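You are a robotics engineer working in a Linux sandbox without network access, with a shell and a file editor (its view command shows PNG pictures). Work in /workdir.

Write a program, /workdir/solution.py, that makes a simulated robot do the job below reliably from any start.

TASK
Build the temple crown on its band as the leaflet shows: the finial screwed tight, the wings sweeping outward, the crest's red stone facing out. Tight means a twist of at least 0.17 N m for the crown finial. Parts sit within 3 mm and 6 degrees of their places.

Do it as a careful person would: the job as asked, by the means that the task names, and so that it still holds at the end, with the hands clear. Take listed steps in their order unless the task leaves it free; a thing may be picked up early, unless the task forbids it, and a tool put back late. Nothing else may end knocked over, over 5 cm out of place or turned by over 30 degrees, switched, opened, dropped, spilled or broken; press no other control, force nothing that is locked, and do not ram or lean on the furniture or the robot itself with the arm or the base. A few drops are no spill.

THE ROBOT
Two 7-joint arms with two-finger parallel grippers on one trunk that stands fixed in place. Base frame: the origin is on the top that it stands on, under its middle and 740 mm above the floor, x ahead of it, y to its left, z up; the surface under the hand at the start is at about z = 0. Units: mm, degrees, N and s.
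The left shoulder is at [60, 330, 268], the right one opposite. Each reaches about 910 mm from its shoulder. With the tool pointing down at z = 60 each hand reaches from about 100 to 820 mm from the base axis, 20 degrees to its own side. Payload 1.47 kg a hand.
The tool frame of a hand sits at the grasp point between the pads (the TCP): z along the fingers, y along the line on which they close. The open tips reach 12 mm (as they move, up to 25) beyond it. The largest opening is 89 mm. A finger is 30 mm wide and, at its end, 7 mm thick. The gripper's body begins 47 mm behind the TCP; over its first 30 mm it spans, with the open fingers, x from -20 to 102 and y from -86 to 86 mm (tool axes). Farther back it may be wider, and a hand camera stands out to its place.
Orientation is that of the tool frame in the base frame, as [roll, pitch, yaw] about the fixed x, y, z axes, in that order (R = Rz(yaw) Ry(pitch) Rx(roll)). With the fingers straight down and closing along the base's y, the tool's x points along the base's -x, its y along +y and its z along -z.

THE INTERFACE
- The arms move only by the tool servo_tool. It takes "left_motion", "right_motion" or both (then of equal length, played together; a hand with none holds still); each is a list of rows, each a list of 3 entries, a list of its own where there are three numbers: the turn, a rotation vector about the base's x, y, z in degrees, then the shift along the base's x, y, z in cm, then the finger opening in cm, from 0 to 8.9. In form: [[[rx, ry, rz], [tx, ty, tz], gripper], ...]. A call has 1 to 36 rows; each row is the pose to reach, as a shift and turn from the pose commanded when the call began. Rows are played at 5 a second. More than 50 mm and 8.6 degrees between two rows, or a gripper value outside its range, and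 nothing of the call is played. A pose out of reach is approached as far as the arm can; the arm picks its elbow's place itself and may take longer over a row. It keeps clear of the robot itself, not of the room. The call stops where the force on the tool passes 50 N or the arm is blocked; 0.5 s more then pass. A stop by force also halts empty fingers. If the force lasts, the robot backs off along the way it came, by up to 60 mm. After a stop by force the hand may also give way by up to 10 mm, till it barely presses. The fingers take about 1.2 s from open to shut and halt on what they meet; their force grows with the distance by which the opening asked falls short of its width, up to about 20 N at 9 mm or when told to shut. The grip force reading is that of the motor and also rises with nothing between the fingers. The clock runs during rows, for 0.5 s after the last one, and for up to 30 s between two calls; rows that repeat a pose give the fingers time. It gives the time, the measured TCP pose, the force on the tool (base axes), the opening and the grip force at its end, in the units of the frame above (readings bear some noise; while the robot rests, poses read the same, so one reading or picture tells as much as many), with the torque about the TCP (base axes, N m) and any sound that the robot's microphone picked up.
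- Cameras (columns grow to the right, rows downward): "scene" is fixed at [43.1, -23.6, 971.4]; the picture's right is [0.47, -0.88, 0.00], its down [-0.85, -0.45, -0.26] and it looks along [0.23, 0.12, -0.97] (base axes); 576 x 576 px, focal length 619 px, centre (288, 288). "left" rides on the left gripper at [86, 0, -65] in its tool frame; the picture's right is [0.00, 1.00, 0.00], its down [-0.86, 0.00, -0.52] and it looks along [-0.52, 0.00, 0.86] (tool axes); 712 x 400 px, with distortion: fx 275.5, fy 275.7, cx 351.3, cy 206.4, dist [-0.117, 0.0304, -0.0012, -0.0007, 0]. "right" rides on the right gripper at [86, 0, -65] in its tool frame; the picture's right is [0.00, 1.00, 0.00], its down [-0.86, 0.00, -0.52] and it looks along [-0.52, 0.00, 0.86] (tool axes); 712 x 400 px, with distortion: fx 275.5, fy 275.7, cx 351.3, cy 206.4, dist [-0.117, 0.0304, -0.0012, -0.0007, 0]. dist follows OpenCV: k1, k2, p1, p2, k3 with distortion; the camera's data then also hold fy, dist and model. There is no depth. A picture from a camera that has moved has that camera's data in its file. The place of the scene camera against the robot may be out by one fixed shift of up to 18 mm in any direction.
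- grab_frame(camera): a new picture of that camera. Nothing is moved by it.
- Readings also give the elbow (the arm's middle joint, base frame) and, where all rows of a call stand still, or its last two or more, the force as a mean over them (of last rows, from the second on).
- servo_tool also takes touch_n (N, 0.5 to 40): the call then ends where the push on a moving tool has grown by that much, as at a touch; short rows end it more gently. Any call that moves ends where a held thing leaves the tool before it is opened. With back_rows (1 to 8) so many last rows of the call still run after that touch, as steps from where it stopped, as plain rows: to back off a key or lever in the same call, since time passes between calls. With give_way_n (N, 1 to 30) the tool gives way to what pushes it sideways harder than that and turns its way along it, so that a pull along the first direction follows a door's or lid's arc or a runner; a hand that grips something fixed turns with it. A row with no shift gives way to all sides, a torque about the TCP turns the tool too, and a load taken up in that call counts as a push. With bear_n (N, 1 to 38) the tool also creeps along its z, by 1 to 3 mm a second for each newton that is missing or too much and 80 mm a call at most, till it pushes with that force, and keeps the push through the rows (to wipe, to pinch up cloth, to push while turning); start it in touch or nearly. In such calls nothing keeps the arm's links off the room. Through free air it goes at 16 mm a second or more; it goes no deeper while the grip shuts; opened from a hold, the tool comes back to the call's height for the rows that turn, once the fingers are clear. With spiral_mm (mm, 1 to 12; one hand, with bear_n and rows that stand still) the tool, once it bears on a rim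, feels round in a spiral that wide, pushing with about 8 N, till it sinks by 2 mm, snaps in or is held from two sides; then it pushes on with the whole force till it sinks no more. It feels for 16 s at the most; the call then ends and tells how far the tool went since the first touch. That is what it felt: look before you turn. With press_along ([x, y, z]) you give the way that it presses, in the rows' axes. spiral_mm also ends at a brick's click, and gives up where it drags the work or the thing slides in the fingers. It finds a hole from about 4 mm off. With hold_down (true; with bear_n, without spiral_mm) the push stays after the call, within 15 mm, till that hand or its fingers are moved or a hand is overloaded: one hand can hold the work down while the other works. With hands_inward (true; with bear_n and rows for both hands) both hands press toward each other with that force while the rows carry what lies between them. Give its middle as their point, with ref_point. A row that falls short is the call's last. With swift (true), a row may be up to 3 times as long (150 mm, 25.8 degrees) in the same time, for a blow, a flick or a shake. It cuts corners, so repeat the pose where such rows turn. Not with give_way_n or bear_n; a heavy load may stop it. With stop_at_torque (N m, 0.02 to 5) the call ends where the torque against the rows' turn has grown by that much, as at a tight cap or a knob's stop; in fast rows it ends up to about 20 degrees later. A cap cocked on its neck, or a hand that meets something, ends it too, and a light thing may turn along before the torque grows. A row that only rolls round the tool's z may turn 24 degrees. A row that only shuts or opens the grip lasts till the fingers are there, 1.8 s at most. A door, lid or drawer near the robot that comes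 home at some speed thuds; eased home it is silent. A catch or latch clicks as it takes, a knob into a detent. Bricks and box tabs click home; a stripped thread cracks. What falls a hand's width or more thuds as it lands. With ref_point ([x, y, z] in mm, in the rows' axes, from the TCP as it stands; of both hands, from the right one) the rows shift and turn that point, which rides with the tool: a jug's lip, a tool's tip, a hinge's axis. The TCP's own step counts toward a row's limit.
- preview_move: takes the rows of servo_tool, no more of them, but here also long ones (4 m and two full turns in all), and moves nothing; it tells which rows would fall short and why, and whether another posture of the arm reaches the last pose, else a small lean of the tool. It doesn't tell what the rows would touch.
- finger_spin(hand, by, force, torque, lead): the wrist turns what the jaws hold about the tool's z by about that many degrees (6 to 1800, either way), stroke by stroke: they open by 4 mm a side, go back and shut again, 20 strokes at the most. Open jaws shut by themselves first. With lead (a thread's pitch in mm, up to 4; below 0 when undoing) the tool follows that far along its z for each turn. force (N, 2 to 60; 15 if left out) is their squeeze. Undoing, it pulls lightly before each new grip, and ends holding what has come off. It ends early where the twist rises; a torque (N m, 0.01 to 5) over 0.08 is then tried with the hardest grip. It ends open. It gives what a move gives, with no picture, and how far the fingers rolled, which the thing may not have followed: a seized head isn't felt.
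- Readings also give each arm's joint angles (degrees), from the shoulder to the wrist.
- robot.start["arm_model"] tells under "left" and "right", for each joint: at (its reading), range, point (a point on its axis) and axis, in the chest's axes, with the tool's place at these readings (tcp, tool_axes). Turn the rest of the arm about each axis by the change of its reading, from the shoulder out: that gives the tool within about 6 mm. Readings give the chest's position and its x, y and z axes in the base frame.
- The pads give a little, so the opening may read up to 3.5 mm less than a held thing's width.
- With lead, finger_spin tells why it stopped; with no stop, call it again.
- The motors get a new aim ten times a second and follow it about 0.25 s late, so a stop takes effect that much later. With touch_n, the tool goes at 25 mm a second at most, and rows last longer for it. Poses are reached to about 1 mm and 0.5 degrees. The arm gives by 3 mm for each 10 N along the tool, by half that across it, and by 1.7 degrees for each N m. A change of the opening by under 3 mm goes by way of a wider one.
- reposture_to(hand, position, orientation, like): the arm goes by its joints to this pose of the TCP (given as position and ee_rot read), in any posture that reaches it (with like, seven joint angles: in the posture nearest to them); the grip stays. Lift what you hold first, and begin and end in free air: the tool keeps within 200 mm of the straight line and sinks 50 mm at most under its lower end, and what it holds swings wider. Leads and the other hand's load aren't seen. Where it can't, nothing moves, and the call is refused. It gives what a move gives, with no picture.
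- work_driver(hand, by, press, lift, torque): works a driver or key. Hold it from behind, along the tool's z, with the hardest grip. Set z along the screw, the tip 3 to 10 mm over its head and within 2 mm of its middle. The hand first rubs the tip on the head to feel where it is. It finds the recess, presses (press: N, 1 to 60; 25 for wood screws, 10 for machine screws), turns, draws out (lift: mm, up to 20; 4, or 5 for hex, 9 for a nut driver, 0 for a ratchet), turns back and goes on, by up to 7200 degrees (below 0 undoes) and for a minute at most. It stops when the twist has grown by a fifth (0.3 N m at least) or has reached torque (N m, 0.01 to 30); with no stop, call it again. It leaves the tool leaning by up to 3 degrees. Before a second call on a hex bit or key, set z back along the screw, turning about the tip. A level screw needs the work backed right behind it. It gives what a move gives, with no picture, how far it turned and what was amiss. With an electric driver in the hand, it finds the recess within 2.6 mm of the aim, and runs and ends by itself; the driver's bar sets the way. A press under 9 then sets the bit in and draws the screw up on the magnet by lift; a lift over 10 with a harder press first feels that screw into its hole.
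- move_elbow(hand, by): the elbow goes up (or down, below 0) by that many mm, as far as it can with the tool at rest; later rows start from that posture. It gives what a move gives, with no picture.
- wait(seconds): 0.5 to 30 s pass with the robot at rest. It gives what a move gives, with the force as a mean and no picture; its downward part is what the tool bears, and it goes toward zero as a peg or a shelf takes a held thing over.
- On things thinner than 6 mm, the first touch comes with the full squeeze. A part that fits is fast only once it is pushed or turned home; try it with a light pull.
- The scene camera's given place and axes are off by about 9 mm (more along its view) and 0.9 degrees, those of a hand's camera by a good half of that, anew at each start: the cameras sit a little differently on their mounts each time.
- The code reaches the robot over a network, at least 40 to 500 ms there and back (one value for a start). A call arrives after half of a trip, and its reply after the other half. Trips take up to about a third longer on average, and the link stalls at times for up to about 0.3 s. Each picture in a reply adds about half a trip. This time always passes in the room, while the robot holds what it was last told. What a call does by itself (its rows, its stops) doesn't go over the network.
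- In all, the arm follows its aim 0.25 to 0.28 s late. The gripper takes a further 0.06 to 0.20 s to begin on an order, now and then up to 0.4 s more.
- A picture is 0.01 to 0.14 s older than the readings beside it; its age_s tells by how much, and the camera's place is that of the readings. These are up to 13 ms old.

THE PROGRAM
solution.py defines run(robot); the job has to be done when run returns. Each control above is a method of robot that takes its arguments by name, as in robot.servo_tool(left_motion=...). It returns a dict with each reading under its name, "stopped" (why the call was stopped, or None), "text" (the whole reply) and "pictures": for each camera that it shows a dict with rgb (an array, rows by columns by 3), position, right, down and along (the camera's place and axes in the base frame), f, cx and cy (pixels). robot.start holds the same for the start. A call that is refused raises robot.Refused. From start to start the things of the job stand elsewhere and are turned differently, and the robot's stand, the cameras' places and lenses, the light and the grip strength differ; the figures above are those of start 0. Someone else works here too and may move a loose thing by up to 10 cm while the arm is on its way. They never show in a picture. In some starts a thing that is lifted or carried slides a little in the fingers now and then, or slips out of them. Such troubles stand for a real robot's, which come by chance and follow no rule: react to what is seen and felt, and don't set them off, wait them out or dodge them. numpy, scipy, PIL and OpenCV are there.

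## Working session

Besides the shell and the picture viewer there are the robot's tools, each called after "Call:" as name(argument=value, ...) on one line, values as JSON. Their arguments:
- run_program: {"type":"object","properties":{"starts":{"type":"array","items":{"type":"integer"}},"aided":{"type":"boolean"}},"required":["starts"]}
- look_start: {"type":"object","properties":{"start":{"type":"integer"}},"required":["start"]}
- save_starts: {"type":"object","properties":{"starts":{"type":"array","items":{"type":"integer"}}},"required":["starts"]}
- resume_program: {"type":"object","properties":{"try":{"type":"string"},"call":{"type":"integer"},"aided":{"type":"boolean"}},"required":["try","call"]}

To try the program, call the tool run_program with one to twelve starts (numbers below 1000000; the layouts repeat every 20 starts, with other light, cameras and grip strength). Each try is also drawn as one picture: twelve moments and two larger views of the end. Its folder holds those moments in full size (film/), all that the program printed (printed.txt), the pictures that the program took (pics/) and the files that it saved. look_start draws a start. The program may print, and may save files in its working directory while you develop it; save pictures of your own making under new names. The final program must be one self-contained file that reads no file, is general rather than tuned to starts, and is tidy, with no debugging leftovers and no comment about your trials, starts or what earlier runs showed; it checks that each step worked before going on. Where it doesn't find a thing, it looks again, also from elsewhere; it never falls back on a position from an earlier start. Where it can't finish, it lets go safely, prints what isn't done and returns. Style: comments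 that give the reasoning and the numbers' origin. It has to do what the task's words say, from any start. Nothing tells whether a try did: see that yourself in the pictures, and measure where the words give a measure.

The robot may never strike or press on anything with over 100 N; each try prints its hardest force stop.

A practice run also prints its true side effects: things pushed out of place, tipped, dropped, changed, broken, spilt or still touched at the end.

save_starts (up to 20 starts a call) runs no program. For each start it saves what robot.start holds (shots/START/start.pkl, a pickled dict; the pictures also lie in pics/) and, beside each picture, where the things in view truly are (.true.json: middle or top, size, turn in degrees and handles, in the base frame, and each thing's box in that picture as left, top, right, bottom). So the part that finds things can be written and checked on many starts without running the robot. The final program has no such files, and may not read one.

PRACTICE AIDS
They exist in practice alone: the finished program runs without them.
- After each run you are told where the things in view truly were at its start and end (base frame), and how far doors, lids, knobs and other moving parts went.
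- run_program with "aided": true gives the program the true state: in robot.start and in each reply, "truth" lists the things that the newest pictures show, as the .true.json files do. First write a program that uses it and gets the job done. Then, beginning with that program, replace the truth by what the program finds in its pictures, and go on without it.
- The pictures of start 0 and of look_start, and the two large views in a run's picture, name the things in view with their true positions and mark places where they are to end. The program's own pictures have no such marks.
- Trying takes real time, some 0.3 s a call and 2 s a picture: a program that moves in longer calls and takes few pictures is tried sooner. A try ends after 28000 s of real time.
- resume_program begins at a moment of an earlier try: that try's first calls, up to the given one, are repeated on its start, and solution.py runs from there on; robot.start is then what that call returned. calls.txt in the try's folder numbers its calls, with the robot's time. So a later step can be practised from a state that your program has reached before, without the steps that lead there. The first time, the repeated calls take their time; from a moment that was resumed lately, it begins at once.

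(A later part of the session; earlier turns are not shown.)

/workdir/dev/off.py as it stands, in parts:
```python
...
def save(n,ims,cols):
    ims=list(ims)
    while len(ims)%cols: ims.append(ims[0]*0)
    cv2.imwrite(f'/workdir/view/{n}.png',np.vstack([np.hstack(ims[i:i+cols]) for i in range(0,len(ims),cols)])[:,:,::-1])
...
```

```bash
cd /workdir && cat dev/src/70_table.py dev/src/60_search.py; ls runs/047_start108/pics/*.png | sed 's/.*\///; s/.png//' | sort -n | tr '\n' ' '
```

```text
# --------------------------------------------------------------------------- what is on the table

# A search leaves about one of its steps in doubt. The band can only slide and turn on the board.
PART_DOUBT, BAND_DOUBT = (3, 3, 3, 8, 8, 8), (3, 3, 0, 0, 0, 3)
PUSH = 65  # along the rim of the band's bed, this takes a part a finger's room away from it


class Table:
    """Where the board, the band and the parts are, as the hand cameras have last shown them."""

    def __init__(self, arms):
        self.arms = arms
        self.board = self.band = None
        self.mounted = []  # the steps that are done
        self.loose = []  # the other parts, as far as they were found
        self.holders = []  # (part, pose) of each plate that was seen standing in its holder
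        self.vacated = []  # where the last part was picked up
        self.surveys = 0

    def floors(self):
        """What a fingertip may touch: the table, the board and the band's bed."""
        return [solid.at(self.board.pose) for solid in FLOORS] + [BED.at(self.band.pose)]

    def surroundings(self):
        return [solid.at(self.board.pose) for solid in SURROUNDINGS] if self.board else []

    def columns(self):
        """What the arms stand on, taken to be as wide as their feet."""
        return [column(90, 0, arm.shoulder[2], *arm.shoulder[:2]) for arm in self.arms]

    def things(self, without=None):
        return [solid for thing in [self.band] + self.loose if thing is not without for solid in thing.solids()]

    def crown(self, without):
        """The band with the parts on it, but for the one at that seat."""
        rest = [(part, seat) for part, seat in self.mounted if seat is not without]
        return Thing(band_shape(rest), self.band.pose).solids()

    def solids(self, without=None):
        """Everything else, which a hand has to keep off."""
        return self.surroundings() + [HOLDER.at(pose) for _, pose in self.holders] + self.things(without)

    def park(self):
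        for arm in self.arms:
            arm.park(self.surroundings())

    def views_from(self, arm, aims):
        """Pictures for aims of (target, heading, tilt, distance). The other arm makes way first."""
        if arm.part:
            return []  # the part would be in the way
        arm.partner.park(self.surroundings())
        return [view for target, *way in aims for view in arm.look_at(np.array(target), *way, self.surroundings())]

    def variation(self):
        """Degrees by which the viewpoints are turned, so that a new survey looks from elsewhere."""
        return (-30, 0, 30)[self.surveys % 3]

    def overviews(self):
        """Each arm looks over its half of the table: the outer part, the inner part, and back toward the mast."""
        self.surveys += 1
        return [view for arm in self.arms for view in self.views_from(arm, [
            ([x, y * arm.outward, 0], self.variation() - heading * arm.outward, tilt, 360)
            for x, y, heading, tilt in ((290, 290, 0, 25), (290, 70, 0, 25), (240, 150, 130, 10))])]

    def orbit(self, arm, target, turns=(-110, 0, 110)):
        """Pictures from round the target; the turns count from the far side as the arm's shoulder sees it."""
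        beyond = heading_of(target - arm.shoulder)
        distance = 235 + 40 * (len(self.mounted) > 2 and target[2] > 60)  # the finial makes the crown taller
        return self.views_from(arm, [(target, beyond + turn, -5, distance) for turn in turns])

    def stray_marks(self, view, cells):
        """For each cell: whether the view shows a strange colour toward it, and whether it shows bare ground at all."""
        points, eye, bed = cells.reshape(-1, 3), place(view.camera), BED.at(self.band.pose)
        known = self.solids() + MAST + self.columns()
        shown = view.shows(points, [Solid(it.low - 3, it.high + 3, it.cylinder, it.frame) for it in known])
        on_bed = bed.hides(points, eye, -3)
        shown &= on_bed == bed.hides(points, eye, 3)
        # Felt, frame and mat all run along y, so each row of cells has one ground colour; the bed has its own.
        grounds = np.where(on_bed, -1, np.arange(len(points)) // cells.shape[1])
        colours, marks = view.colours(view.project(points)), np.zeros((len(points), 2))
        for ground in np.unique(grounds[shown]):
            some = shown & (grounds == ground)
            if some.sum() > 50:  # enough to outnumber a part
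                # The ground may be in any shadow, but only the bed is glossy. Its own blotches differ by under 35.
                usual = np.median(colours[some], axis=0) + 1
                light = np.minimum(colours[some] @ usual / (usual @ usual), 1.7 if ground < 0 else 1.25)
                marks[some, 0] = np.linalg.norm(colours[some] - np.outer(light, usual), axis=1) > 35
                marks[some, 1] = 1
        return marks.reshape(*cells.shape[:2], 2)

    def stray_spots(self, views):
        """Where the pictures agree on something that is not accounted for, on board or mat. The clearest is first."""
        step, level, heights = 3, BOARD_TOP + 3, (0, 20, 40)
        cells = moved(self.board.pose, grid(222, 303, step) + [-75, 0, level])
        votes = np.zeros((len(heights), *cells.shape[:2], 2))
        for view in views:
            marks, eye = self.stray_marks(view, cells), place(view.camera)
            for layer, height in zip(votes, heights):  # what is above one cell hides another one, farther off
                hidden = np.float32(cells + (cells - eye) * height / (eye[2] - level - height) - cells[0, 0]) / step
                layer += cv2.remap(marks, hidden[..., 1], hidden[..., 0], cv2.INTER_NEAREST)
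        shares = np.max([cv2.GaussianBlur(layer[..., 0] / (layer[..., 1] + 1), (0, 0), 3) for layer in votes], axis=0)
        spots = []
        while shares.max() > 0.1 and len(spots) < 4:  # a lying part gives about 0.8, a plate on its edge 0.3
            near = np.linalg.norm(cells - cells.reshape(-1, 3)[np.argmax(shares)], axis=2) < 60
            spots.append(np.average(cells[near], axis=0, weights=shares[near] ** 2))
            shares[near] = 0
        return spots

    def survey(self):
        """Finds everything afresh."""
        views = self.overviews()
        if self.band and self.refit_band(views):
            views += self.orbit(self.nearest_arm(place(self.band.pose)), place(self.band.pose) + Z * 70)
        else:
            views += self.find_band(views)
        # From above the plates are seen edge-on; their faces show from before and behind the board.
        middle = moved(self.board.pose, np.array([-45, -200, 45]))[0]
        views += self.views_from(self.nearest_arm(middle), [(middle, 0, -15, 270), (middle, 165, -10, 250)])
        self.find_parts(views)
        self.park()

    def nearest_arm(self, point):
        return min(self.arms, key=lambda arm: np.linalg.norm(arm.shoulder - point))

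    def find_band(self, overviews):
        """Finds board and band and, by them, how the cameras really sit on the hands. Returns the new pictures."""

        def roughly(shape, middles, half, step):
            # Until the cameras are calibrated their pictures disagree by several pixels, so each stands alone.
            tiles = [spread(shifted(middle), grid(half, half, step)) for middle in middles]
            found = max((search(shape, [(poses, [view]) for poses in tiles], (5, 5, 10, 0, 0, 1), tries=2)
                         for view in overviews), key=lambda thing: thing.support, default=None)
            if found is None or found.support < FAINT:
                raise Trouble(f"the {shape.name} is not to be seen")
            return Thing(shape, shifted(place(found.pose) * [1, 1, 0]), (15, 15, 0, 0, 0, 1))

        # The board lies square to the robot, anywhere within its reach; the band is anywhere on the board.
        self.board = board = self.board or roughly(BOARD, grid(40, 240, 40).reshape(-1, 3) + X * 320, 20, 4)
        band = roughly(band_shape(self.mounted, False), grid(180, 300, 60).reshape(-1, 3) + place(board.pose), 30, 3)
        orbits = [view for arm in self.arms[::-1]
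                  for view in self.orbit(arm, place(band.pose) + Z * 70, (-140, -70, 0, 70, 140))]
        views = overviews + orbits
        fit([band, board], views, (24, 16, 12, 8, 5, 3, 2), calibrate=self.arms)
        shape = band_shape(self.mounted)
        band = search(shape, [(pose[None], orbits[::2]) for pose in band.pose @ all_round(120)], BAND_DOUBT, tries=2)
        # The sockets look nearly the same after half a turn; the stone on the crest's socket tells the front.
        side = stone_side(band.pose, SOCKET_STONE, 7, orbits, band.solids())
        band = Thing(shape, band.pose @ FLIP if side < 0 else band.pose, BAND_DOUBT)
        fit([band, board], views, (3, 2, 1.5, 1.5), calibrate=self.arms)
        if band.support < FAINT or abs(side) < 0.05:
            raise Trouble("the band does not show clearly")
        self.band = band
        return orbits

    def refit_band(self, views, others=()):
        """Follows a small shift of the band. False if the pictures show its place, and it is not there."""
        band = Thing(band_shape(self.mounted), self.band.pose, BAND_DOUBT)
        fit([band], views, (5, 3, 2, 1.5), others=others)
        if band.support > FAINT and apart(band.pose, self.band.pose)[0] > 0.7:  # less is the fit's own scatter
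            self.band = band
        return band.support > FAINT or band.exposed < 40

    def rested(self, part, postures, spots):
        """For each posture, the part's poses with its middle over the spots, let down on whatever is there."""
        spots = spots.reshape(-1, 3) * [1, 1, 0]
        cells = spots.mean(axis=0) + grid(*np.ptp(spots[:, :2], axis=0) / 2 + 70, 2)
        heights = np.zeros(cells.shape[:2])
        for solid in (self.floors() + [HOLDER.at(pose) for _, pose in self.holders]
                      + [solid.at(self.band.pose) for solid in [DRUM] + SOCKET_BODIES]):
            inside = solid.distance(cells + Z * solid.middle[2]) < 0
            heights[inside] = np.maximum(heights[inside], solid.middle[2] + solid.half[2])
        heights = cv2.erode(heights, np.ones((7, 7)))  # a part that barely overlaps a thing is rather beside it
        results = []
        for posture in postures:
            points = moved(posture, part.points - part.middle)
            under = np.rint((spots[:, None, :2] + points[:, :2] - cells[0, 0, :2]) / 2).astype(int)
            poses = spread(posture @ shifted(-part.middle), spots)
            poses[:, 2, 3] += (heights[under[..., 0], under[..., 1]] - points[:, 2]).max(axis=1)
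            if part.in_holder(posture):
                poses[:, 2, 3] = BOARD_TOP + HOLDER_FLOOR
            results.append(poses)
        return results

    def find_parts(self, views):
        """Looks for every part not on the band yet: where it last was, then standing anywhere, then fallen."""
        missing, earlier = [part for part, _ in STEPS[len(self.mounted):]], self.loose
        self.loose, hints, tried = [], [], []

        def accept(thing, seen_in):
            if thing.support > SURE and self.add(thing, seen_in):
                missing.remove(thing.shape)
                return True
            return False

        if thing := self.find_at_seat(views, *STEPS[len(self.mounted)]):
            self.loose.append(thing)
            missing.pop(0)
        for thing in earlier:
            if thing.shape in missing and thing.pose[2, 2] > 0.9:
                accept(self.best_fit(thing.shape, [thing.pose[None]], views), views)
        for part in list(missing):
            if not accept(thing := self.standing_anywhere(part, views), views):
                hints.append(thing)
        # A fallen part can be in any posture, which takes close pictures to tell. The likeliest spots come first.
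        while missing:
            spots = self.stray_spots(views) + self.vacated
            spots += [thing.middle for thing in earlier + hints if thing.shape in missing]
            spots = [spot for spot in spots if all(np.linalg.norm((spot - old)[:2]) > 20 for old in tried)]
            if not spots:
                break
            tried.append(spot := spots[0] * [1, 1, 0] + Z * 25)
            near = self.orbit(arm := self.nearest_arm(spot), spot, np.array([-135, -45, 45, 135]) + self.variation())
            if len(near) < 4:
                near += self.orbit(arm.partner, spot, (-90, 0, 90))
            for part in list(missing) * (len(near) > 2):  # some posture or other fits anything in just two pictures
                guesses = self.rested(part, part.tumbled(), self.around(spot, 30))
                accept(self.best_fit(part, guesses, near, 60), near)

    def standing_anywhere(self, part, views):
        """The best fit of the standing part, on the board or on the mat between it and the robot."""
        tiles = moved(self.board.pose, grid(199.5, 285, 57).reshape(-1, 3) - 55 * X)
        guesses = [poses for tile in tiles for poses in self.rested(part, part.standing(), self.around(tile, 27))]
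        return self.best_fit(part, guesses, views)

    def around(self, spot, half):
        """Spots in a square round the spot, but for those where a part is known to be."""
        spots = grid(half, half, 3).reshape(-1, 3) + spot
        for thing in self.loose:
            spots = spots[np.linalg.norm((spots - thing.middle)[:, :2], axis=1) > 12]
        return spots

    def best_fit(self, part, guesses, views, tries=6):
        """The part where it fits the pictures best. A guess is an array of poses that differ by a small shift."""
        near = functools.cache(lambda *spot: best_views(views, np.array(spot), [], 6))
        guesses = [(poses, near(*moved(poses[len(poses) // 2], part.middle)[0].round(-1))) for poses in guesses]
        rough = search(part, guesses, PART_DOUBT, self.things(), tries)
        if not rough.support:
            return rough
        # A guess may be 10 degrees out and at the wrong height, which is more than a fit makes good.
        views, shifts = near(*rough.middle.round(-1)), np.array(list(itertools.product(range(-6, 7, 2), repeat=3)))
        guesses = [(spread(nudged(rough.pose, shifted(rough.middle), np.r_[0, 0, 0, turn]), shifts), views)
                   for turn in itertools.product((0, 8, -8), repeat=3)]
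        best = max(rough, search(part, guesses, PART_DOUBT, self.things()), key=lambda thing: thing.support)
        if part is FAN:
            follow_tab(best, views, self.things())
        fine = Thing(part, best.pose, PART_DOUBT)
        fit([fine], views, (6, 4, 3, 2, 1.5), others=self.things())
        return max(best, fine, key=lambda thing: thing.support)

    def level(self, thing):
        """A part that seems to lie or stand nearly flat on what is under it does so exactly."""
        part, axis = thing.shape, thing.pose[:3, 1 if thing.shape.flat else 2]
        posture = swing(axis, Z * np.sign(axis[2])) @ shifted(-place(thing.pose)) @ thing.pose
        pose = self.rested(part, [posture], thing.middle)[0][0]
        if np.abs(moved(pose, part.points) - moved(thing.pose, part.points)).max() < 2:
            thing.pose = pose

    def add(self, thing, views):
        """Lists the thing as loose, unless it cannot be there, or its stone or tab does not show."""
        part, others = thing.shape, self.things()
        if min(solid.distance(thing.middle) for solid in others) < 3:
            return False
        if part is FAN and not follow_tab(thing, views, others):
            return False
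        # The board's frame has a plate's colour and width, but a plate that fits it is sunk in the board.
        floors = [Solid(floor.low + 3 * (X + Y), floor.high - 3 * (X + Y), floor.cylinder, floor.frame)
                  for floor in self.floors()]
        if clearance(thing.edge_points()[None], floors)[0] < -2:
            return False
        if part is CREST:
            side = stone_side(thing.pose, CREST_STONE, 9, views, others)
            if abs(side) < 0.02:
                return False
            thing.pose = thing.pose @ FLIP if side < 0 else thing.pose
        self.level(thing)
        if not part.flat:  # of all its spins, the one that has its y level
            axis = thing.pose[:3, 2]
            thing.pose = shifted(place(thing.pose)) @ turned(Z * heading_of(axis)) @ turned(Y * angle_between(axis, Z))
        self.loose.append(thing)
        if part.in_holder(thing.pose) and all(apart(thing.pose, pose)[0] > 20 for _, pose in self.holders):
            self.holders.append((part, shifted(place(thing.pose)) @ turned(Z * heading_of(thing.pose[:3, 0]))))
        return True

    def find_at_seat(self, views, part, seat):
        """The part if it is on the band at or a little above the seat, else None."""
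        others = [solid for solid in self.crown(without=seat) if solid.half[0] > 3]  # the rod is inside the part
        seat = self.band.pose @ seat
        # A plate has play in its socket, and can lean by up to 5 degrees about the middle of its tab.
        leans = [nudged(seat, raised(seat, 7), np.r_[0, 0, 0, X * lean])
                 for lean in ((0, 2.5, -2.5, 5, -5) if part.flat else (0,))]
        near = best_views(views, moved(seat, part.middle)[0] + Z * 20, [], 6)
        guesses = [(spread(pose, np.outer(np.arange(0, 12, 1.5), Z)), near) for pose in leans]
        thing = search(part, guesses, (1, 1, 3, 3, 3, 3), others, len(guesses), axes=seat)
        if thing.support < FOUND:
            return None
        if part is CREST and stone_side(thing.pose, CREST_STONE, 9, views, others) < -0.05:
            thing.pose = thing.pose @ FLIP
        return thing

    def free_spots(self):
        """The two roomiest places on the felt."""
        spots = moved(self.board.pose, grid(80, 200, 20).reshape(-1, 3) + Z * BOARD_TOP)
        room = clearance(spots[:, None], self.solids() + [BED.at(self.band.pose)], far=120.0)
        first = spots[np.argmax(room)]
        return np.array([first, spots[np.argmax(room * (np.linalg.norm(spots - first, axis=1) > 100))]])

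    def ways_out(self, thing):
        """The level directions in which the thing can be pushed, first those to room on the felt."""
        points, ways, distances = thing.edge_points(), spokes(36), np.linspace(0, PUSH, 7)
        steps = [solid for solid in self.floors() if solid.middle[2] + solid.half[2] > points[:, 2].min() + 4]
        obstacles = self.solids() + steps + MAST + self.columns()
        room = np.array([clearance(points + ways[:, None] * distance, obstacles) for distance in distances])
        ends = (thing.middle - place(self.board.pose) + ways * distances[[0, -1], None, None])[..., :2]
        astray = np.linalg.norm(np.maximum(np.abs(ends) - (BOARD_HALF - 60), 0), axis=2)
        usable = room.min(axis=0) > np.minimum(room[0], 0) - 2
        usable &= astray[1] < np.maximum(astray[0] + 15, 140)  # any farther out, the mast is in the hands' way
        return ways[usable][np.argsort((astray[1] - room[-1])[usable])]

    def rests(self, part):
        """Poses in which the part could be left: those standing, and those lying."""
        spots = self.free_spots()
        if not part.flat:
            # From a lean of 30 degrees it falls back on its base. It tapers, so it lies with its top a little down.
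            return [np.vstack(self.rested(part, postures, spots))
                    for postures in ([np.eye(4), *all_round(8, turned(Y * 30))], all_round(8, turned(Y * 112)))]
        holders = [pose @ turn for kind, pose in self.holders for turn in (np.eye(4), FLIP)
                   if (kind is FAN) == (part is FAN)  # the fan's tab is wider than the others
                   and all(np.linalg.norm(thing.middle - place(pose)) > 52 for thing in self.loose)]  # is empty
        return [np.reshape(holders, (-1, 4, 4)),
                np.vstack(self.rested(part, [*all_round(6, turned(X * 90)), *all_round(6, turned(-X * 90))], spots))]

# --------------------------------------------------------------------------- finding things

# Of a thing's edges, 0.5 to 0.8 show on the thing itself; under 0.2 at any one wrong pose, and up to 0.4 at the
# best of many. The share that has to show where the thing is known to be, where it should be, and anywhere:
FAINT, FOUND, SURE = 0.27, 0.42, 0.5


def likeness(shape, poses, view, others):
    """For poses that differ by a small shift: how much of the shape's outline the picture shows there, 0 to 1."""
    middle = poses[len(poses) // 2]
    points, _, normals, tones = view.expects(shape, middle, others)
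    if not len(points):
        return np.zeros(len(poses))
    some = slice(None, None, len(points) // 40 + 1)
    pixels = view.project(points[some] + (place(poses) - place(middle))[:, None])
    across = 2 * view.grain(place(middle)) * normals[some]
    contrast = edge_strength(view.colours(pixels - across), view.colours(pixels + across), tones[some])[1]
    return firmness(contrast / 2).sum(axis=1) / max(len(points[some]), 20)


def best_views(views, point, others, count):
    """Views that show the point from about 200 mm away, and from directions that differ."""
    views = [view for view in views if view.shows(point[None], others)[0]]
    sights, chosen = np.array([place(view.camera) - point for view in views]).reshape(-1, 3), []
    faults = np.abs(np.log(np.linalg.norm(sights, axis=1) / 200))
    for _ in range(min(count, len(views))):
        best = np.argmin(faults)
        chosen.append(views[best])
        faults += np.exp(-angle_between(sights, sights[best]) / 20)
        faults[best] = np.inf
    return chosen


def search(shape, guesses, doubt, others=(), tries=3, axes=None):
    """The best fit of the shape from the likeliest guesses. A guess is an array of shifted poses with its views."""
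    rivals = [(np.zeros(len(poses)), poses, views) for poses, views in guesses if views]
    for k in range(max([len(views) for _, views in guesses], default=0)):
        rivals = sorted([(scores + likeness(shape, poses, views[k % len(views)], others), poses, views)
                         for scores, poses, views in rivals], key=lambda rival: -rival[0].max())
        if k:  # one picture may mislead; from the second on, the worse two thirds drop out with each
            rivals = rivals[:max(len(rivals) // 3, 3 * tries)]
    best = Thing(shape, np.eye(4))
    for scores, poses, views in rivals[:tries]:
        thing = Thing(shape, poses[np.argmax(scores)], doubt, axes)
        fit([thing], views, (4, 3, 2, 1.5), others=others)
        best = max(best, thing, key=lambda candidate: candidate.support)
    return best


def follow_tab(fan, views, others=()):
    """The fan's disc fits at any spin, so its tab is sought on its own, all round the disc.

    Turns the fan to suit, if it is far out. Returns whether it is clear where the tab is.
    """
    if FAN.in_holder(fan.pose):
        return True
    hub = fan.pose @ shifted(FAN.solids[0].middle)
    spins = [nudged(fan.pose, hub, np.r_[0, 0, 0, Y * spin]) for spin in range(0, 360, 3)]
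    tab = search(FAN_TAB, [(pose[None], views) for pose in spins], (0.1, 0.1, 0.1, 0.1, 2, 0.1), others, axes=hub)
    if tab.support > SURE and apart(tab.pose, fan.pose)[1] > 6:
        fan.pose = tab.pose
    return tab.support > SURE


def stone_side(pose, stone, beside, views, others):
    """Above 0 if a red stone is at that point of the -y side, below 0 if it is on the far side, 0 if unseen.

    Gold and silver both mirror the red felt, so the stone's redness is weighed against the metal `beside` mm away.
    """
    seen = []
    for side, frame in ((1, pose), (-1, pose @ FLIP)):
        points = moved(frame, stone + np.outer([0, -beside, beside], X))
        for view in views:
            facing = unit(place(view.camera) - points[0]) @ -frame[:3, 1]
            if facing > 0.25 and view.shows(points - frame[:3, 1] * 2, others).all():
                colours = view.colours(view.project(points))
                green = colours[:, 1] / (colours[:, 0] + 10)
                seen.append(side * (green[1:].min() - green[0] - 0.1) * facing)
    return sum(seen)

000_left 000_right 000_scene 012_right 015_right 020_right 028_left 032_left 037_left 043_left 049_left 056_left 062_left 068_left 079_right 085_right 091_right 097_right 103_right 109_right 115_right 125_right 146_left 148_right 156_right 170_right 176_right 181_right 190_left 217_right 219_left 227_left 246_left 251_left 256_left 265_left 293_right 295_left 304_left 315_left 321_left 326_left 333_left 357_right 359_left 367_left 385_left 391_left 396_left 404_left 421_left 427_left 432_left 439_right 464_left 468_left 470_right 476_right 492_right 497_right 502_right 511_left 516_left 521_left 529_right 552_right 555_right 559_right 565_left 568_left 573_left 578_left 583_left 588_left 595_right 600_right 609_left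 615_left 620_left 625_left 634_right 639_right 644_right 650_right 656_right 661_right 666_right 671_right 677_right 682_right 687_right 692_right 697_right 703_right 708_right 713_right 718_right 723_right 728_right 734_right 742_left 747_left 752_left 757_left 764_right 788_left 795_right 809_right 814_right 819_right 827_right 830_right 834_right 840_left 843_left 847_left 852_left 857_left 862_left 870_right 875_right 883_left 888_left 893_left 898_left 907_right 912_right 917_right 923_right 929_right 934_right 940_right 945_right 953_right 976_right 979_right 984_right 990_left 993_left 997_left 1002_left 1007_left 1012_left 1019_right 1024_right 1032_left 1038_left 1043_left 1049_left 1057_right 1062_right 1067_right 1073_right 1079_right 1084_right 1089_right 1094_right 1102_right 1128_left 1151_left 1174_left 1191_right 1194_right 1198_right 1205_left 1208_left 1212_left 1217_left 1222_left 1227_left 1234_right 1239_right 1247_left 1252_left 1257_left 1262_left 1268_left 1273_left 1278_left 1283_left 1291_right 1296_right 1301_right 1307_right 1312_right 1317_right 1323_right 1328_right 1333_right 1338_right 1343_right 1348_right 1356_left 1361_left 1366_left 1371_left 1379_right 1382_right 1386_right 1392_left 1395_left 1399_left 1404_left 1409_left 1414_left 1421_right 1426_right 1434_left 1439_left 1444_left 1449_left 1455_left 1460_left 1465_left 1470_left 1478_right 1483_right 1488_right 1494_right 1500_right 1505_right 1510_right 1515_right 1521_right 1526_right 1531_right 1536_right 1544_left 1549_left 1554_left 1559_left 1566_right 1569_right 1573_right 1579_left 1582_left 1586_left 1591_left 1597_left 1602_left 1609_right 1614_right 1622_left 1627_left 1632_left 1637_left 1645_right 1650_right 1655_right 1661_right 1670_left 1675_left 1680_left 1685_left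 1690_left 1696_left 1701_left 1706_left 1713_right 1718_right 1723_right 1728_right 1736_left 1742_left 1747_left 1752_left 1759_right 1762_right 1766_right 1772_left 1775_left 1779_left 1784_left 1789_left 1794_left 1801_right 1806_right 1814_left 1819_left 1824_left 1829_left 1838_right 1843_right 1848_right 1854_right 1862_left 1867_left 1872_left 1877_left 1885_right 1890_right 1895_right 1900_right 1906_right 1911_right 1916_right 1921_right 1929_left 1934_left 1939_left 1944_left 1951_right 1954_right 1958_right 1964_left 1967_left 1971_left 1976_left 1981_left 1986_left 1993_right 1998_right 2007_left 2012_left 2017_left 2022_left 2029_right 2034_right 2039_right 2045_right 2053_left 2058_left 2063_left 2068_left 2076_right 2081_right 2087_right 2092_right 2097_right 2102_right 2107_right 2112_right 2120_left 2125_left 2130_left 2135_left 2142_right 2145_right 2149_right 2155_left 2158_left 2162_left 2167_left 2172_left 2177_left 2184_right 2190_right 2198_left 2204_left 2209_left 2214_left 2222_right 2227_right 2232_right 2238_right 2246_left 2251_left 2256_left 2261_left 2266_left 2272_left 2277_left 2282_left 2290_right 2295_right 2300_right 2305_right 2313_left 2318_left 2323_left 2328_left 2336_right 2339_right 2343_right 2350_left 2354_left 2358_left 2363_left 2368_left 2373_left 2380_right 2385_right 2393_left 2398_left 2403_left 2408_left 2414_left 2419_left 2424_left 2429_left 2437_right 2442_right 2447_right 2453_right 2458_right 2463_right 2468_right 2473_right 2478_right 2483_right 2488_right 2493_right 2501_left 2506_left 2511_left 2516_left 2524_right 2527_right 2531_right 2537_left 2540_left 2544_left 2549_left 2554_left 2559_left 2566_right 2571_right 2579_left 2584_left 2589_left 2594_left 2601_left 2629_right 2648_right 2651_right 2655_right 2661_left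 2664_left 2668_left 2673_left 2678_left 2684_left 2691_right 2696_right 2704_right 2729_left 2736_right 2749_right 2754_right 2759_right 2767_right 2790_left 2797_right 2814_right 2819_right 2824_right 2832_left 2837_left 2842_left 
```

```bash
cd /workdir && ls dev runs/047_start108 runs/047_start108/film; cat runs/047_start108/pics/997_left.json; sed -n 1,75p dev/src/40_edges.py
```

```text
dev:
b1.py
b2.py
b3.py
ba.py
base.py
build.sh
c1.py
c2.py
c3.py
c4.py
c5.py
cal.pkl
cal13.pkl
chk.py
drop.sh
e1.py
e2.py
e3.py
e4.py
e5.py
e6.py
e7.py
f1.py
final.py
fl.pkl
fl.py
ft.py
g1.py
g2.py
g3.py
g4.py
g5.py
g6.py
g7.py
h2.py
h4.py
h5.py
h6.py
hook.py
hset.py
k1.py
l1.py
ld.py
lg
m1.py
m2.py
m3.py
m4.py
m5.py
mc.py
mc2.py
mc3.py
mk.py
mkstate.py
mkx.sh
off.py
p1.py
pr.py
q1.py
q2.py
s1.py
s2.py
s3.py
solution_v8.py
src
src_v0
src_v1
src_v2
src_v3
src_v4
src_v5
src_v6
src_v7
src_v8
state.pkl
state.txt
sub.py
t1.py
trace.py
u0.py
v1.py
v10.py
v11.py
v2.py
v3.py
v4.py
v5.py
v6.py
v7.py
v8.py
v9.py
vis0.py
w.pkl
w1.py
w2.py
x1.py
x2.py
x3.py
x4.py
x5.py
x6.py
x7.py
xf.py

runs/047_start108:
calls.txt
film
film.png
pics
printed.txt
solution.py

runs/047_start108/film:
00_0s.png
01_98s.png
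02_229s.png
03_542s.png
04_1042s.png
05_1440s.png
06_2208s.png
07_2859s.png
08_3524s.png
09_4345s.png
10_5094s.png
11_6283s.png
{"position": [157.0, 50.5, 334.1], "right": [-0.765, 0.6441, 0.0023], "down": [0.6014, 0.713, 0.3606], "along": [0.2305, 0.2773, -0.9327], "f": 275.5, "cx": 351.3, "cy": 206.4, "fy": 275.7, "dist": [-0.117, 0.0304, -0.0012, -0.0007, 0], "model": "radial", "age_s": 0.043}
# --------------------------------------------------------------------------- shapes as a camera sees them

# A tone is a mix of red, green and blue that is higher inside an edge than outside it.
BRIGHT = np.array([0.1, 0.7, 0.2])  # little red, so that the red felt counts as dark
GOLDEN = np.array([0.3, 0.8, -1.1])
GREY = np.array([-1.2, 0.8, 0.4])  # grey against the red felt
EITHER = np.zeros(3)  # any change of colour will do
PLATE = 4  # the thickness of fan, wings and crest


def edge_samples(points, tangents, first, second, tone, sharp):
    """Rows of: point, tangent, normals of the two faces that meet there, tone, and whether it is a crease.

    A smooth edge shows only where it is the silhouette; a crease shows whenever its first face does.
    """
    columns = np.broadcast_arrays(points, unit(tangents), unit(first), unit(second), tone, np.full(3, float(sharp)))
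    return np.concatenate(columns, axis=-1).reshape(-1, 18)[:, :16]


def line(a, b, first, second, tone, spacing=2.0):
    a, b = np.array(a, float), np.array(b, float)
    count = max(1, int(np.linalg.norm(b - a) / spacing))
    return edge_samples(a + np.outer((np.arange(count) + 0.5) / count, b - a), b - a, first, second, tone, True)


def rectangle(centre, half_x, half_y, tone, spacing=2.0):
    """The rim of a level face."""
    return np.vstack([line(centre + out * depth - along * (length - 1), centre + out * depth + along * (length - 1),
                           Z, out, tone, spacing)
                      for out, depth, along, length in ((X, half_x, Y, half_y), (-X, half_x, Y, half_y),
                                                        (Y, half_y, X, half_x), (-Y, half_y, X, half_x))])


def spokes(count):
    """Level directions all round, in equal steps."""
    angles = np.arange(count) * 2 * np.pi / count
    return np.stack([np.cos(angles), np.sin(angles), np.zeros(count)], axis=1)


def rim(radius, height, tone, up=1, side=(1, 0)):
    """The round edge of a level face that looks up (or down); side is the normal of the wall, (out, up)."""
    out = spokes(int(np.clip(radius * 3, 16, 100)))
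    return edge_samples(out * radius + Z * height, np.cross(Z, out), Z * up, out * side[0] + Z * side[1], tone, True)


def wall(profile, tone):
    """The silhouette of a turned surface; the profile lists (radius, height) from the bottom upward."""
    profile, out, half_step = np.array(profile, float), spokes(60), np.tan(np.pi / 60)
    around, slopes = np.cross(Z, out), unit(np.diff(profile, axis=0))
    normals = [out * rise - Z * flare for flare, rise in slopes]
    samples = [edge_samples(out * radius + Z * height, around, below, above, tone, False)
               for (radius, height), below, above in zip(profile[1:], normals, normals[1:])
               if np.cross(below[0], above[0])[1] < 0]  # a hollow is never a silhouette
    for low, high, (flare, rise), normal in zip(profile, profile[1:], slopes, normals):
        count = max(1, round(np.linalg.norm(high - low) / 2))
        skew = around * half_step * rise
        samples += [edge_samples(out * radius + Z * height, out * flare + Z * rise, normal + skew, normal - skew,
                                 tone, False)
                    for radius, height in low + np.outer((np.arange(count) + 0.5) / count, high - low)]
    return np.vstack(samples)


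def cutout(corners, tone):
    """The silhouette of a plate in the x-z plane; its corners (x, z) run anticlockwise from the tab."""
    corners = np.array([[x, 0, z] for x, z in corners], float)
    edges = np.vstack([line(a + face * PLATE / 2, b + face * PLATE / 2, face, np.cross(Y, b - a), tone)
                       for a, b in zip(corners, corners[1:]) for face in (Y, -Y)])
    edges[:, 15] = 0
    return edges


def lenient(edges):
    """A hue fails in glare and off the felt, so every second point of these edges takes any change of colour."""
    edges[1::2, 12:15] = EITHER
```

```bash
cd /workdir && python3 -c "
from PIL import Image
d='runs/047_start108/pics/'
n=['1247','1252','1257','1262','1434','1439','2579','2584']
W=Image.new('RGB',(1424,1600))
for i,k in enumerate(n): W.paste(Image.open(d+k+'_left.png'),((i%2)*712,(i//2)*400))
W.save('/tmp/m108.png')
"; cat dev/off.py | head -60; cat dev/ld.py | head -40; sed -n 76,265p dev/src/40_edges.py
```

```text
# offline helpers
import pickle,glob,time,sys
for f in sorted(glob.glob('/workdir/dev/src/[1-9]*.py')): exec(compile(open(f).read(),f,'exec'))
np.set_printoptions(precision=2,suppress=True,linewidth=200)
class FA:
    def __init__(s,side): s.side=side; s.mount_error=np.eye(4)
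def mkview(p,a,tool,w): return View(p,a,tool,[s.at(tool) for s in PALM[:2]+finger_solids(w)])
def load(run):
    d=pickle.load(open(run+'/data.pkl','rb')); A={h:FA(h) for h in('left','right')}
    V=[mkview(p,A[p['side']],shifted(-p.get('bias',np.zeros(3)))@p['tool'],p['width']) for p in d['views']]
    T={}
    for t in d['truth']: T.setdefault(t['name'],[]).append(t)
    for n,t in d['start'].items():
        if len(T.get(n,[]))<len(t): T[n]=t
    return V,A,T
def draw(v,things,box=None,sc=3,reach=2,others=(),size=None):
    im=cv2.resize(v.picture['rgb'],None,fx=sc,fy=sc,interpolation=cv2.INTER_CUBIC)
    for t in things:
        P,r,o,f=match_edges(t,v,reach,others)
        for u,oo,ff in zip(v.project(P),o,f):
            c=(0,255,0) if ff>.3 and abs(oo)<.7 else (255,255,0) if ff>.3 else (0,128,255)
            cv2.circle(im,tuple(((u+.5)*sc*16-8).astype(int)),14,c,-1,cv2.LINE_AA,4)
    if box is not None:
        c,half=box; u=v.project(np.array(c,float)); d=np.linalg.norm(c-place(v.camera)); h=int(half*275/d*sc)
        im=cv2.getRectSubPix(im,(2*h,2*h),tuple(((u+.5)*sc).astype(float)))
        im=cv2.resize(im,(size or 400,)*2,interpolation=cv2.INTER_AREA if 2*h>(size or 400) else cv2.INTER_CUBIC)
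    return im[::-1,::-1]
def save(n,ims,cols):
    ims=list(ims)
    while len(ims)%cols: ims.append(ims[0]*0)
    cv2.imwrite(f'/workdir/view/{n}.png',np.vstack([np.hstack(ims[i:i+cols]) for i in range(0,len(ims),cols)])[:,:,::-1])
RUNS=[r for r in sorted(glob.glob('/workdir/runs/01[01]_start*')) if not r.endswith('t5')]
def cal(a): return np.r_[place(a.mount_error),turn_of(a.mount_error)]

def calibrated(run):
    V,A,T=load(run); t=T['bedded crown band'][0]; b=T['red work board'][0]
    band=Thing(BAND,shifted([*t['centre'][:2],0])@turned(Z*t['yaw']),(3,3,0,0,0,3)); board=Thing(BOARD,shifted([*b['centre'][:2],0]),(3,3,0,0,0,1))
    fit([band,board],V,(12,8,5,3,2,1.5,1.5),list(A.values())); return V,A,T,band,board
def old(run,name,A):
    p=pickle.load(open(f'/workdir/runs/{run}/{name}.pkl','rb'))
    if 'tools' in p:
        Ts={}
        for h,(t,R) in p['tools'].items(): M=shifted(t); M[:3,:3]=R; Ts[h]=M
        h=min(Ts,key=lambda h:np.linalg.norm(place(Ts[h]@CAMERA_MOUNT)-p['position'])); v=mkview(p,A[h],Ts[h],p['widths'][h]); v.tools=Ts; return v
    C=shifted(p['position']); C[:3,:3]=Rotation.from_matrix(np.array([p['right'],p['down'],p['along']]).T).as_matrix()
    return lambda h: mkview(p,A[h],C@inverse(CAMERA_MOUNT),89)
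def rect(v,o,ex,ey,w,h,res):
    u,vv=np.meshgrid(np.arange(-w/2,w/2,1/res),np.arange(h/2,-h/2,-1/res))
    uv=v.project(np.array(o)+u[...,None]*np.array(ex)+vv[...,None]*np.array(ey)).astype('f4')
    return cv2.remap(v.picture['rgb'],uv[...,0],uv[...,1],cv2.INTER_CUBIC)
def gridim(im,w,h,res,step=10):
    im=im.copy()
    for u in np.arange(-(w//2//step)*step,w/2,step):
        for v in np.arange(-(h//2//step)*step,h/2,step):
            cv2.drawMarker(im,(int(round((u+w/2)*res)),int(round((h/2-v)*res))),(0,255,255) if u and v else (0,255,0),cv2.MARKER_CROSS,5)
    return im

def cal13():
    D={}; C=pickle.load(open('/workdir/dev/cal13.pkl','rb'))
    for r in C:
exec(open('/workdir/dev/off.py').read().replace("for p in d['views']:\n","for k,p in enumerate(d['views']):\n        if k not in KS: V.append(None); continue\n"))
def views(run,ks):
    global KS; KS=list(ks); V,tb=trace(run); return [V[k] for k in KS],tb
def tumble(tb,part,spot,near): return tb.best_fit(part,tb.rested(part,part.tumbled(),tb.around(np.array([*spot,25.]),24)),near,60)
    return edges


class Shape:
    """Edges for finding a thing in pictures, solids that enclose it, and cores that can hide its own edges."""

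    def __init__(self, name, edges, solids, cores=()):
        self.name, self.edges, self.solids, self.cores = name, np.vstack(edges), solids, cores
        self.points = np.vstack([solid.surface(7) for solid in solids] or [np.zeros(3)])
        self.middle = (self.points.min(axis=0) + self.points.max(axis=0)) / 2

    def covers(self, pose):
        """Solids that are sure to be there when the shape is at this pose."""
        return []

    def outline(self, eye):
        """The edges that show from the eye (in the shape's frame): points, tangents, outward directions, tones."""
        points, tangents, first, second, tones = (self.edges[:, k:k + 3] for k in range(0, 15, 3))
        sight = unit(eye - points)
        sees_first, sees_second = np.sum(first * sight, axis=1) > 0, np.sum(second * sight, axis=1) > 0
        crease = sees_first & sees_second & (self.edges[:, 15] > 0)
        shown = np.flatnonzero((crease | (sees_first != sees_second))
                               & (np.abs(np.sum(tangents * sight, axis=1)) < 0.95))
        for core in self.cores:
            shown = shown[~core.hides(points[shown], eye, -0.6)]
        off_first = second - first * np.sum(first * second, axis=1, keepdims=True)
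        outward = np.where(crease[:, None], off_first, first + second)[shown]
        across = unit(np.cross(tangents[shown], sight[shown]))
        return points[shown], tangents[shown], across * np.sign(np.sum(across * outward, axis=1))[:, None], tones[shown]


class Thing:
    """A shape at a pose. `doubt` is how far the pose may be off: mm along, then degrees about the axes of `axes`."""

    def __init__(self, shape, pose, doubt=(0,) * 6, axes=None):
        self.shape, self.pose, self.doubt = shape, pose, np.array(doubt, float)
        self.axes = shifted(self.middle) if axes is None else axes
        self.support = 0.0  # the share of its edges that the last fit found in the pictures
        self.exposed = 0  # the number of edge points that had a chance to show

    @property
    def middle(self):
        return moved(self.pose, self.shape.middle)[0]

    def solids(self):
        return [solid.at(self.pose) for solid in self.shape.solids]

    def edge_points(self):
        return moved(self.pose, self.shape.edges[:, :3])


class View:
    """A picture from the camera of an arm, with the tool's pose at the time and the solids that were in the way."""

    def __init__(self, picture, arm, tool, hiders):
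        self.picture, self.arm, self.tool, self.hiders = picture, arm, tool, hiders
        self.rgb = cv2.GaussianBlur(picture["rgb"].astype(np.float32), (0, 0), 0.6)  # against the sensor's noise

    @property
    def camera(self):
        # The tool's reading is good to 0.2 mm; the place that comes with a picture only to 1 mm.
        return self.tool @ CAMERA_MOUNT @ self.arm.mount_error

    def project(self, points):
        """Pixel positions, by OpenCV's lens model; points far outside the picture get one outside it."""
        camera, lens = self.camera, self.picture
        local = (points - place(camera)) @ camera[:3, :3]
        depth = np.maximum(local[..., 2], 1e-3)
        x, y = np.clip(local[..., 0] / depth, -2.5, 2.5), np.clip(local[..., 1] / depth, -2.5, 2.5)
        k1, k2, p1, p2, k3 = lens["dist"]
        r2 = x * x + y * y
        gain = 1 + r2 * (k1 + r2 * (k2 + r2 * k3))
        return np.stack([lens["f"] * (x * gain + 2 * p1 * x * y + p2 * (r2 + 2 * x * x)) + lens["cx"],
                         lens["fy"] * (y * gain + p1 * (r2 + 2 * y * y) + 2 * p2 * x * y) + lens["cy"]], axis=-1)

    def grain(self, point):
        """The pixels that count as one at that point: from nearer than 200 mm, a shape's own errors outweigh them."""
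        return max(1.0, 200 / np.linalg.norm(place(self.camera) - point))

    def frames(self, points):
        pixels = self.project(points)
        return np.all((pixels > 6) & (pixels < np.array(self.rgb.shape[1::-1]) - 7), axis=-1)

    def shows(self, points, others=()):
        """Whether the points are in the picture with no finger or other solid in front of them."""
        shown, eye, solids = self.frames(points), place(self.camera), [*self.hiders, *others]
        if shown.any() and solids:
            # Only a solid whose bounding ball reaches into the cone of sight needs the exact test.
            sight = points[shown].mean(axis=0) - eye
            balls = np.array([solid.middle for solid in solids]) - eye
            spans = np.array([solid.size + 1 for solid in solids]) / np.linalg.norm(balls, axis=1)
            gaps = angle_between(balls, sight) - np.degrees(np.arcsin(np.minimum(spans, 1)))
            for k in np.flatnonzero(gaps < angle_between(points[shown] - eye, sight).max()):
                shown[shown] = ~solids[k].hides(points[shown], eye, 1.0)
        return shown

    def expects(self, shape, pose, others):
        """The shape's edges that should show: points, their pixels per mm outward, normals in the picture, tones."""
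        points, tangents, outward, tones = shape.outline(moved(inverse(pose), place(self.camera))[0])
        shown = self.shows(moved(pose, points), [*others, *shape.covers(pose)])
        points, tangents, outward = moved(pose, points[shown]), tangents[shown], outward[shown] @ pose[:3, :3].T
        pixels = self.project(points)
        normals = unit(self.project(points + tangents @ pose[:3, :3].T * 0.1) - pixels)[:, ::-1] * [1, -1]
        rates = np.sum((self.project(points + outward * 0.1) - pixels) * normals, axis=1, keepdims=True) / 0.1
        return points, outward * np.abs(rates), normals * np.sign(rates), tones[shown]

    def colours(self, pixels):
        spots = pixels.reshape(len(pixels), -1, 2).astype(np.float32)
        found = cv2.remap(self.rgb, spots, None, cv2.INTER_LINEAR, borderMode=cv2.BORDER_REPLICATE)
        return found.reshape(pixels.shape[:-1] + (3,))


def edge_strength(inner, outer, tones):
    """The step of the tone from outside to inside, as a share of the brightness there."""
    step = inner - outer
    toned = np.where(np.any(tones != 0, axis=-1), np.sum(step * tones, axis=-1), np.linalg.norm(step, axis=-1) / 1.5)
    return toned, toned / ((inner + outer).mean(axis=-1) / 2 + 30)  # the 30 keeps noise in the dark from counting


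def firmness(contrast):
    """0 for noise and soft shading, which stay under 3 % of the brightness; 1 for a clear edge of 15 %."""
    return np.clip((contrast - 0.03) / 0.12, 0, 1)


def match_edges(thing, view, reach, others=()):
    """Searches across each expected edge, up to `reach` grains, for the real one.

    Returns the edge points, the grains that the edge moves per mm of each, the grains that it is off,
    and how firmly it was found.
    """
    points, rates, normals, tones = view.expects(thing.shape, thing.pose, others)
    if not len(points):
        return points, rates, np.zeros(0), np.zeros(0)
    pixels, along = view.project(points), normals[:, ::-1] * [1, -1]
    grain = view.grain(points.mean(axis=0))
    reach *= grain
    offsets = np.arange(-reach - 1.5, reach + 1.6, 0.5)
    profiles = np.mean([view.colours((pixels + along * side)[:, None] + normals[:, None] * offsets[:, None])
                        for side in (-1, 0, 1)], axis=0)
    step, contrast = edge_strength(profiles[:, :-4], profiles[:, 4:], tones[:, None])
    before, peak, after, offsets = step[:, :-2], step[:, 1:-1], step[:, 2:], offsets[3:-3]
    firm = firmness(contrast[:, 1:-1]) * (peak >= before) * (peak > after)
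    best = np.arange(len(points)), np.argmax(firm * (np.abs(contrast[:, 1:-1]) ** 0.5)
                                             * np.exp(-(offsets / reach) ** 2), axis=1)
    # A parabola through the peak and its neighbours places the edge between two samples.
    fraction = (after[best] - before[best]) / np.maximum(2 * (2 * peak[best] - before[best] - after[best]), 1e-6)
    return points, rates / grain, (offsets[best[1]] + 0.5 * np.clip(fraction, -0.5, 0.5)) / grain, firm[best]


MOUNT_DOUBT = np.array([8, 8, 8, 0.7, 0.7, 0.7])  # mm and degrees by which a camera may sit off its mount


def nudged(pose, axes, change):
    """The pose after a shift along and a turn about the given axes."""
    return axes @ shifted(change[:3]) @ turned(change[3:]) @ inverse(axes) @ pose


def fit(things, views, reaches, calibrate=(), others=()):
    """Moves the things, and the mounts of the cameras named, until the shapes' edges lie on the pictures' edges.

    This is Gauss-Newton with the doubts as priors. The search narrows from one reach to the next.
    """
    doubt = np.concatenate([thing.doubt for thing in things] + [MOUNT_DOUBT for _ in calibrate])
    origins = [thing.pose for thing in things] + [arm.mount_error for arm in calibrate]
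    change = np.zeros(len(doubt))
    for reach in reaches:
        normal, pull = np.zeros((len(doubt),) * 2), np.zeros(len(doubt))
        for number, thing in enumerate(things):
            blockers = list(others) + [solid for other in things if other is not thing for solid in other.solids()]
            found = expected = 0
            for view in views:
                points, rates, offsets, firm = match_edges(thing, view, reach, blockers)
                found, expected = found + np.sum(firm * np.exp(-offsets ** 2)), expected + len(points)
                jacobian = np.zeros((len(points), len(doubt)))
                movers = [(number, thing.axes, 1)] + [(len(things) + k, view.camera, -1)
                                                      for k, arm in enumerate(calibrate) if arm is view.arm]
                for k, axes, sign in movers:
                    levers = np.radians(np.cross(points - place(axes), rates))
                    jacobian[:, 6 * k:6 * k + 6] = sign * np.hstack([rates @ axes[:3, :3], levers @ axes[:3, :3]])
                weights = firm / (1 + (offsets / (reach / 3)) ** 2) ** 2  # a far edge is likely some other thing's
                normal += jacobian.T @ (jacobian * weights[:, None])
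                pull += jacobian.T @ (offsets * weights)
            thing.support, thing.exposed = found / max(expected, 20), expected
        prior = 1 / np.maximum(doubt, 1e-4) ** 2
        change += np.linalg.solve(normal + np.diag(prior), pull - prior * change)
        for thing, origin, step in zip(things, origins, change.reshape(-1, 6)):
            thing.pose = nudged(origin, thing.axes, step)
        for arm, origin, step in zip(calibrate, origins[len(things):], change.reshape(-1, 6)[len(things):]):
            arm.mount_error = origin @ nudged(np.eye(4), np.eye(4), step)
```

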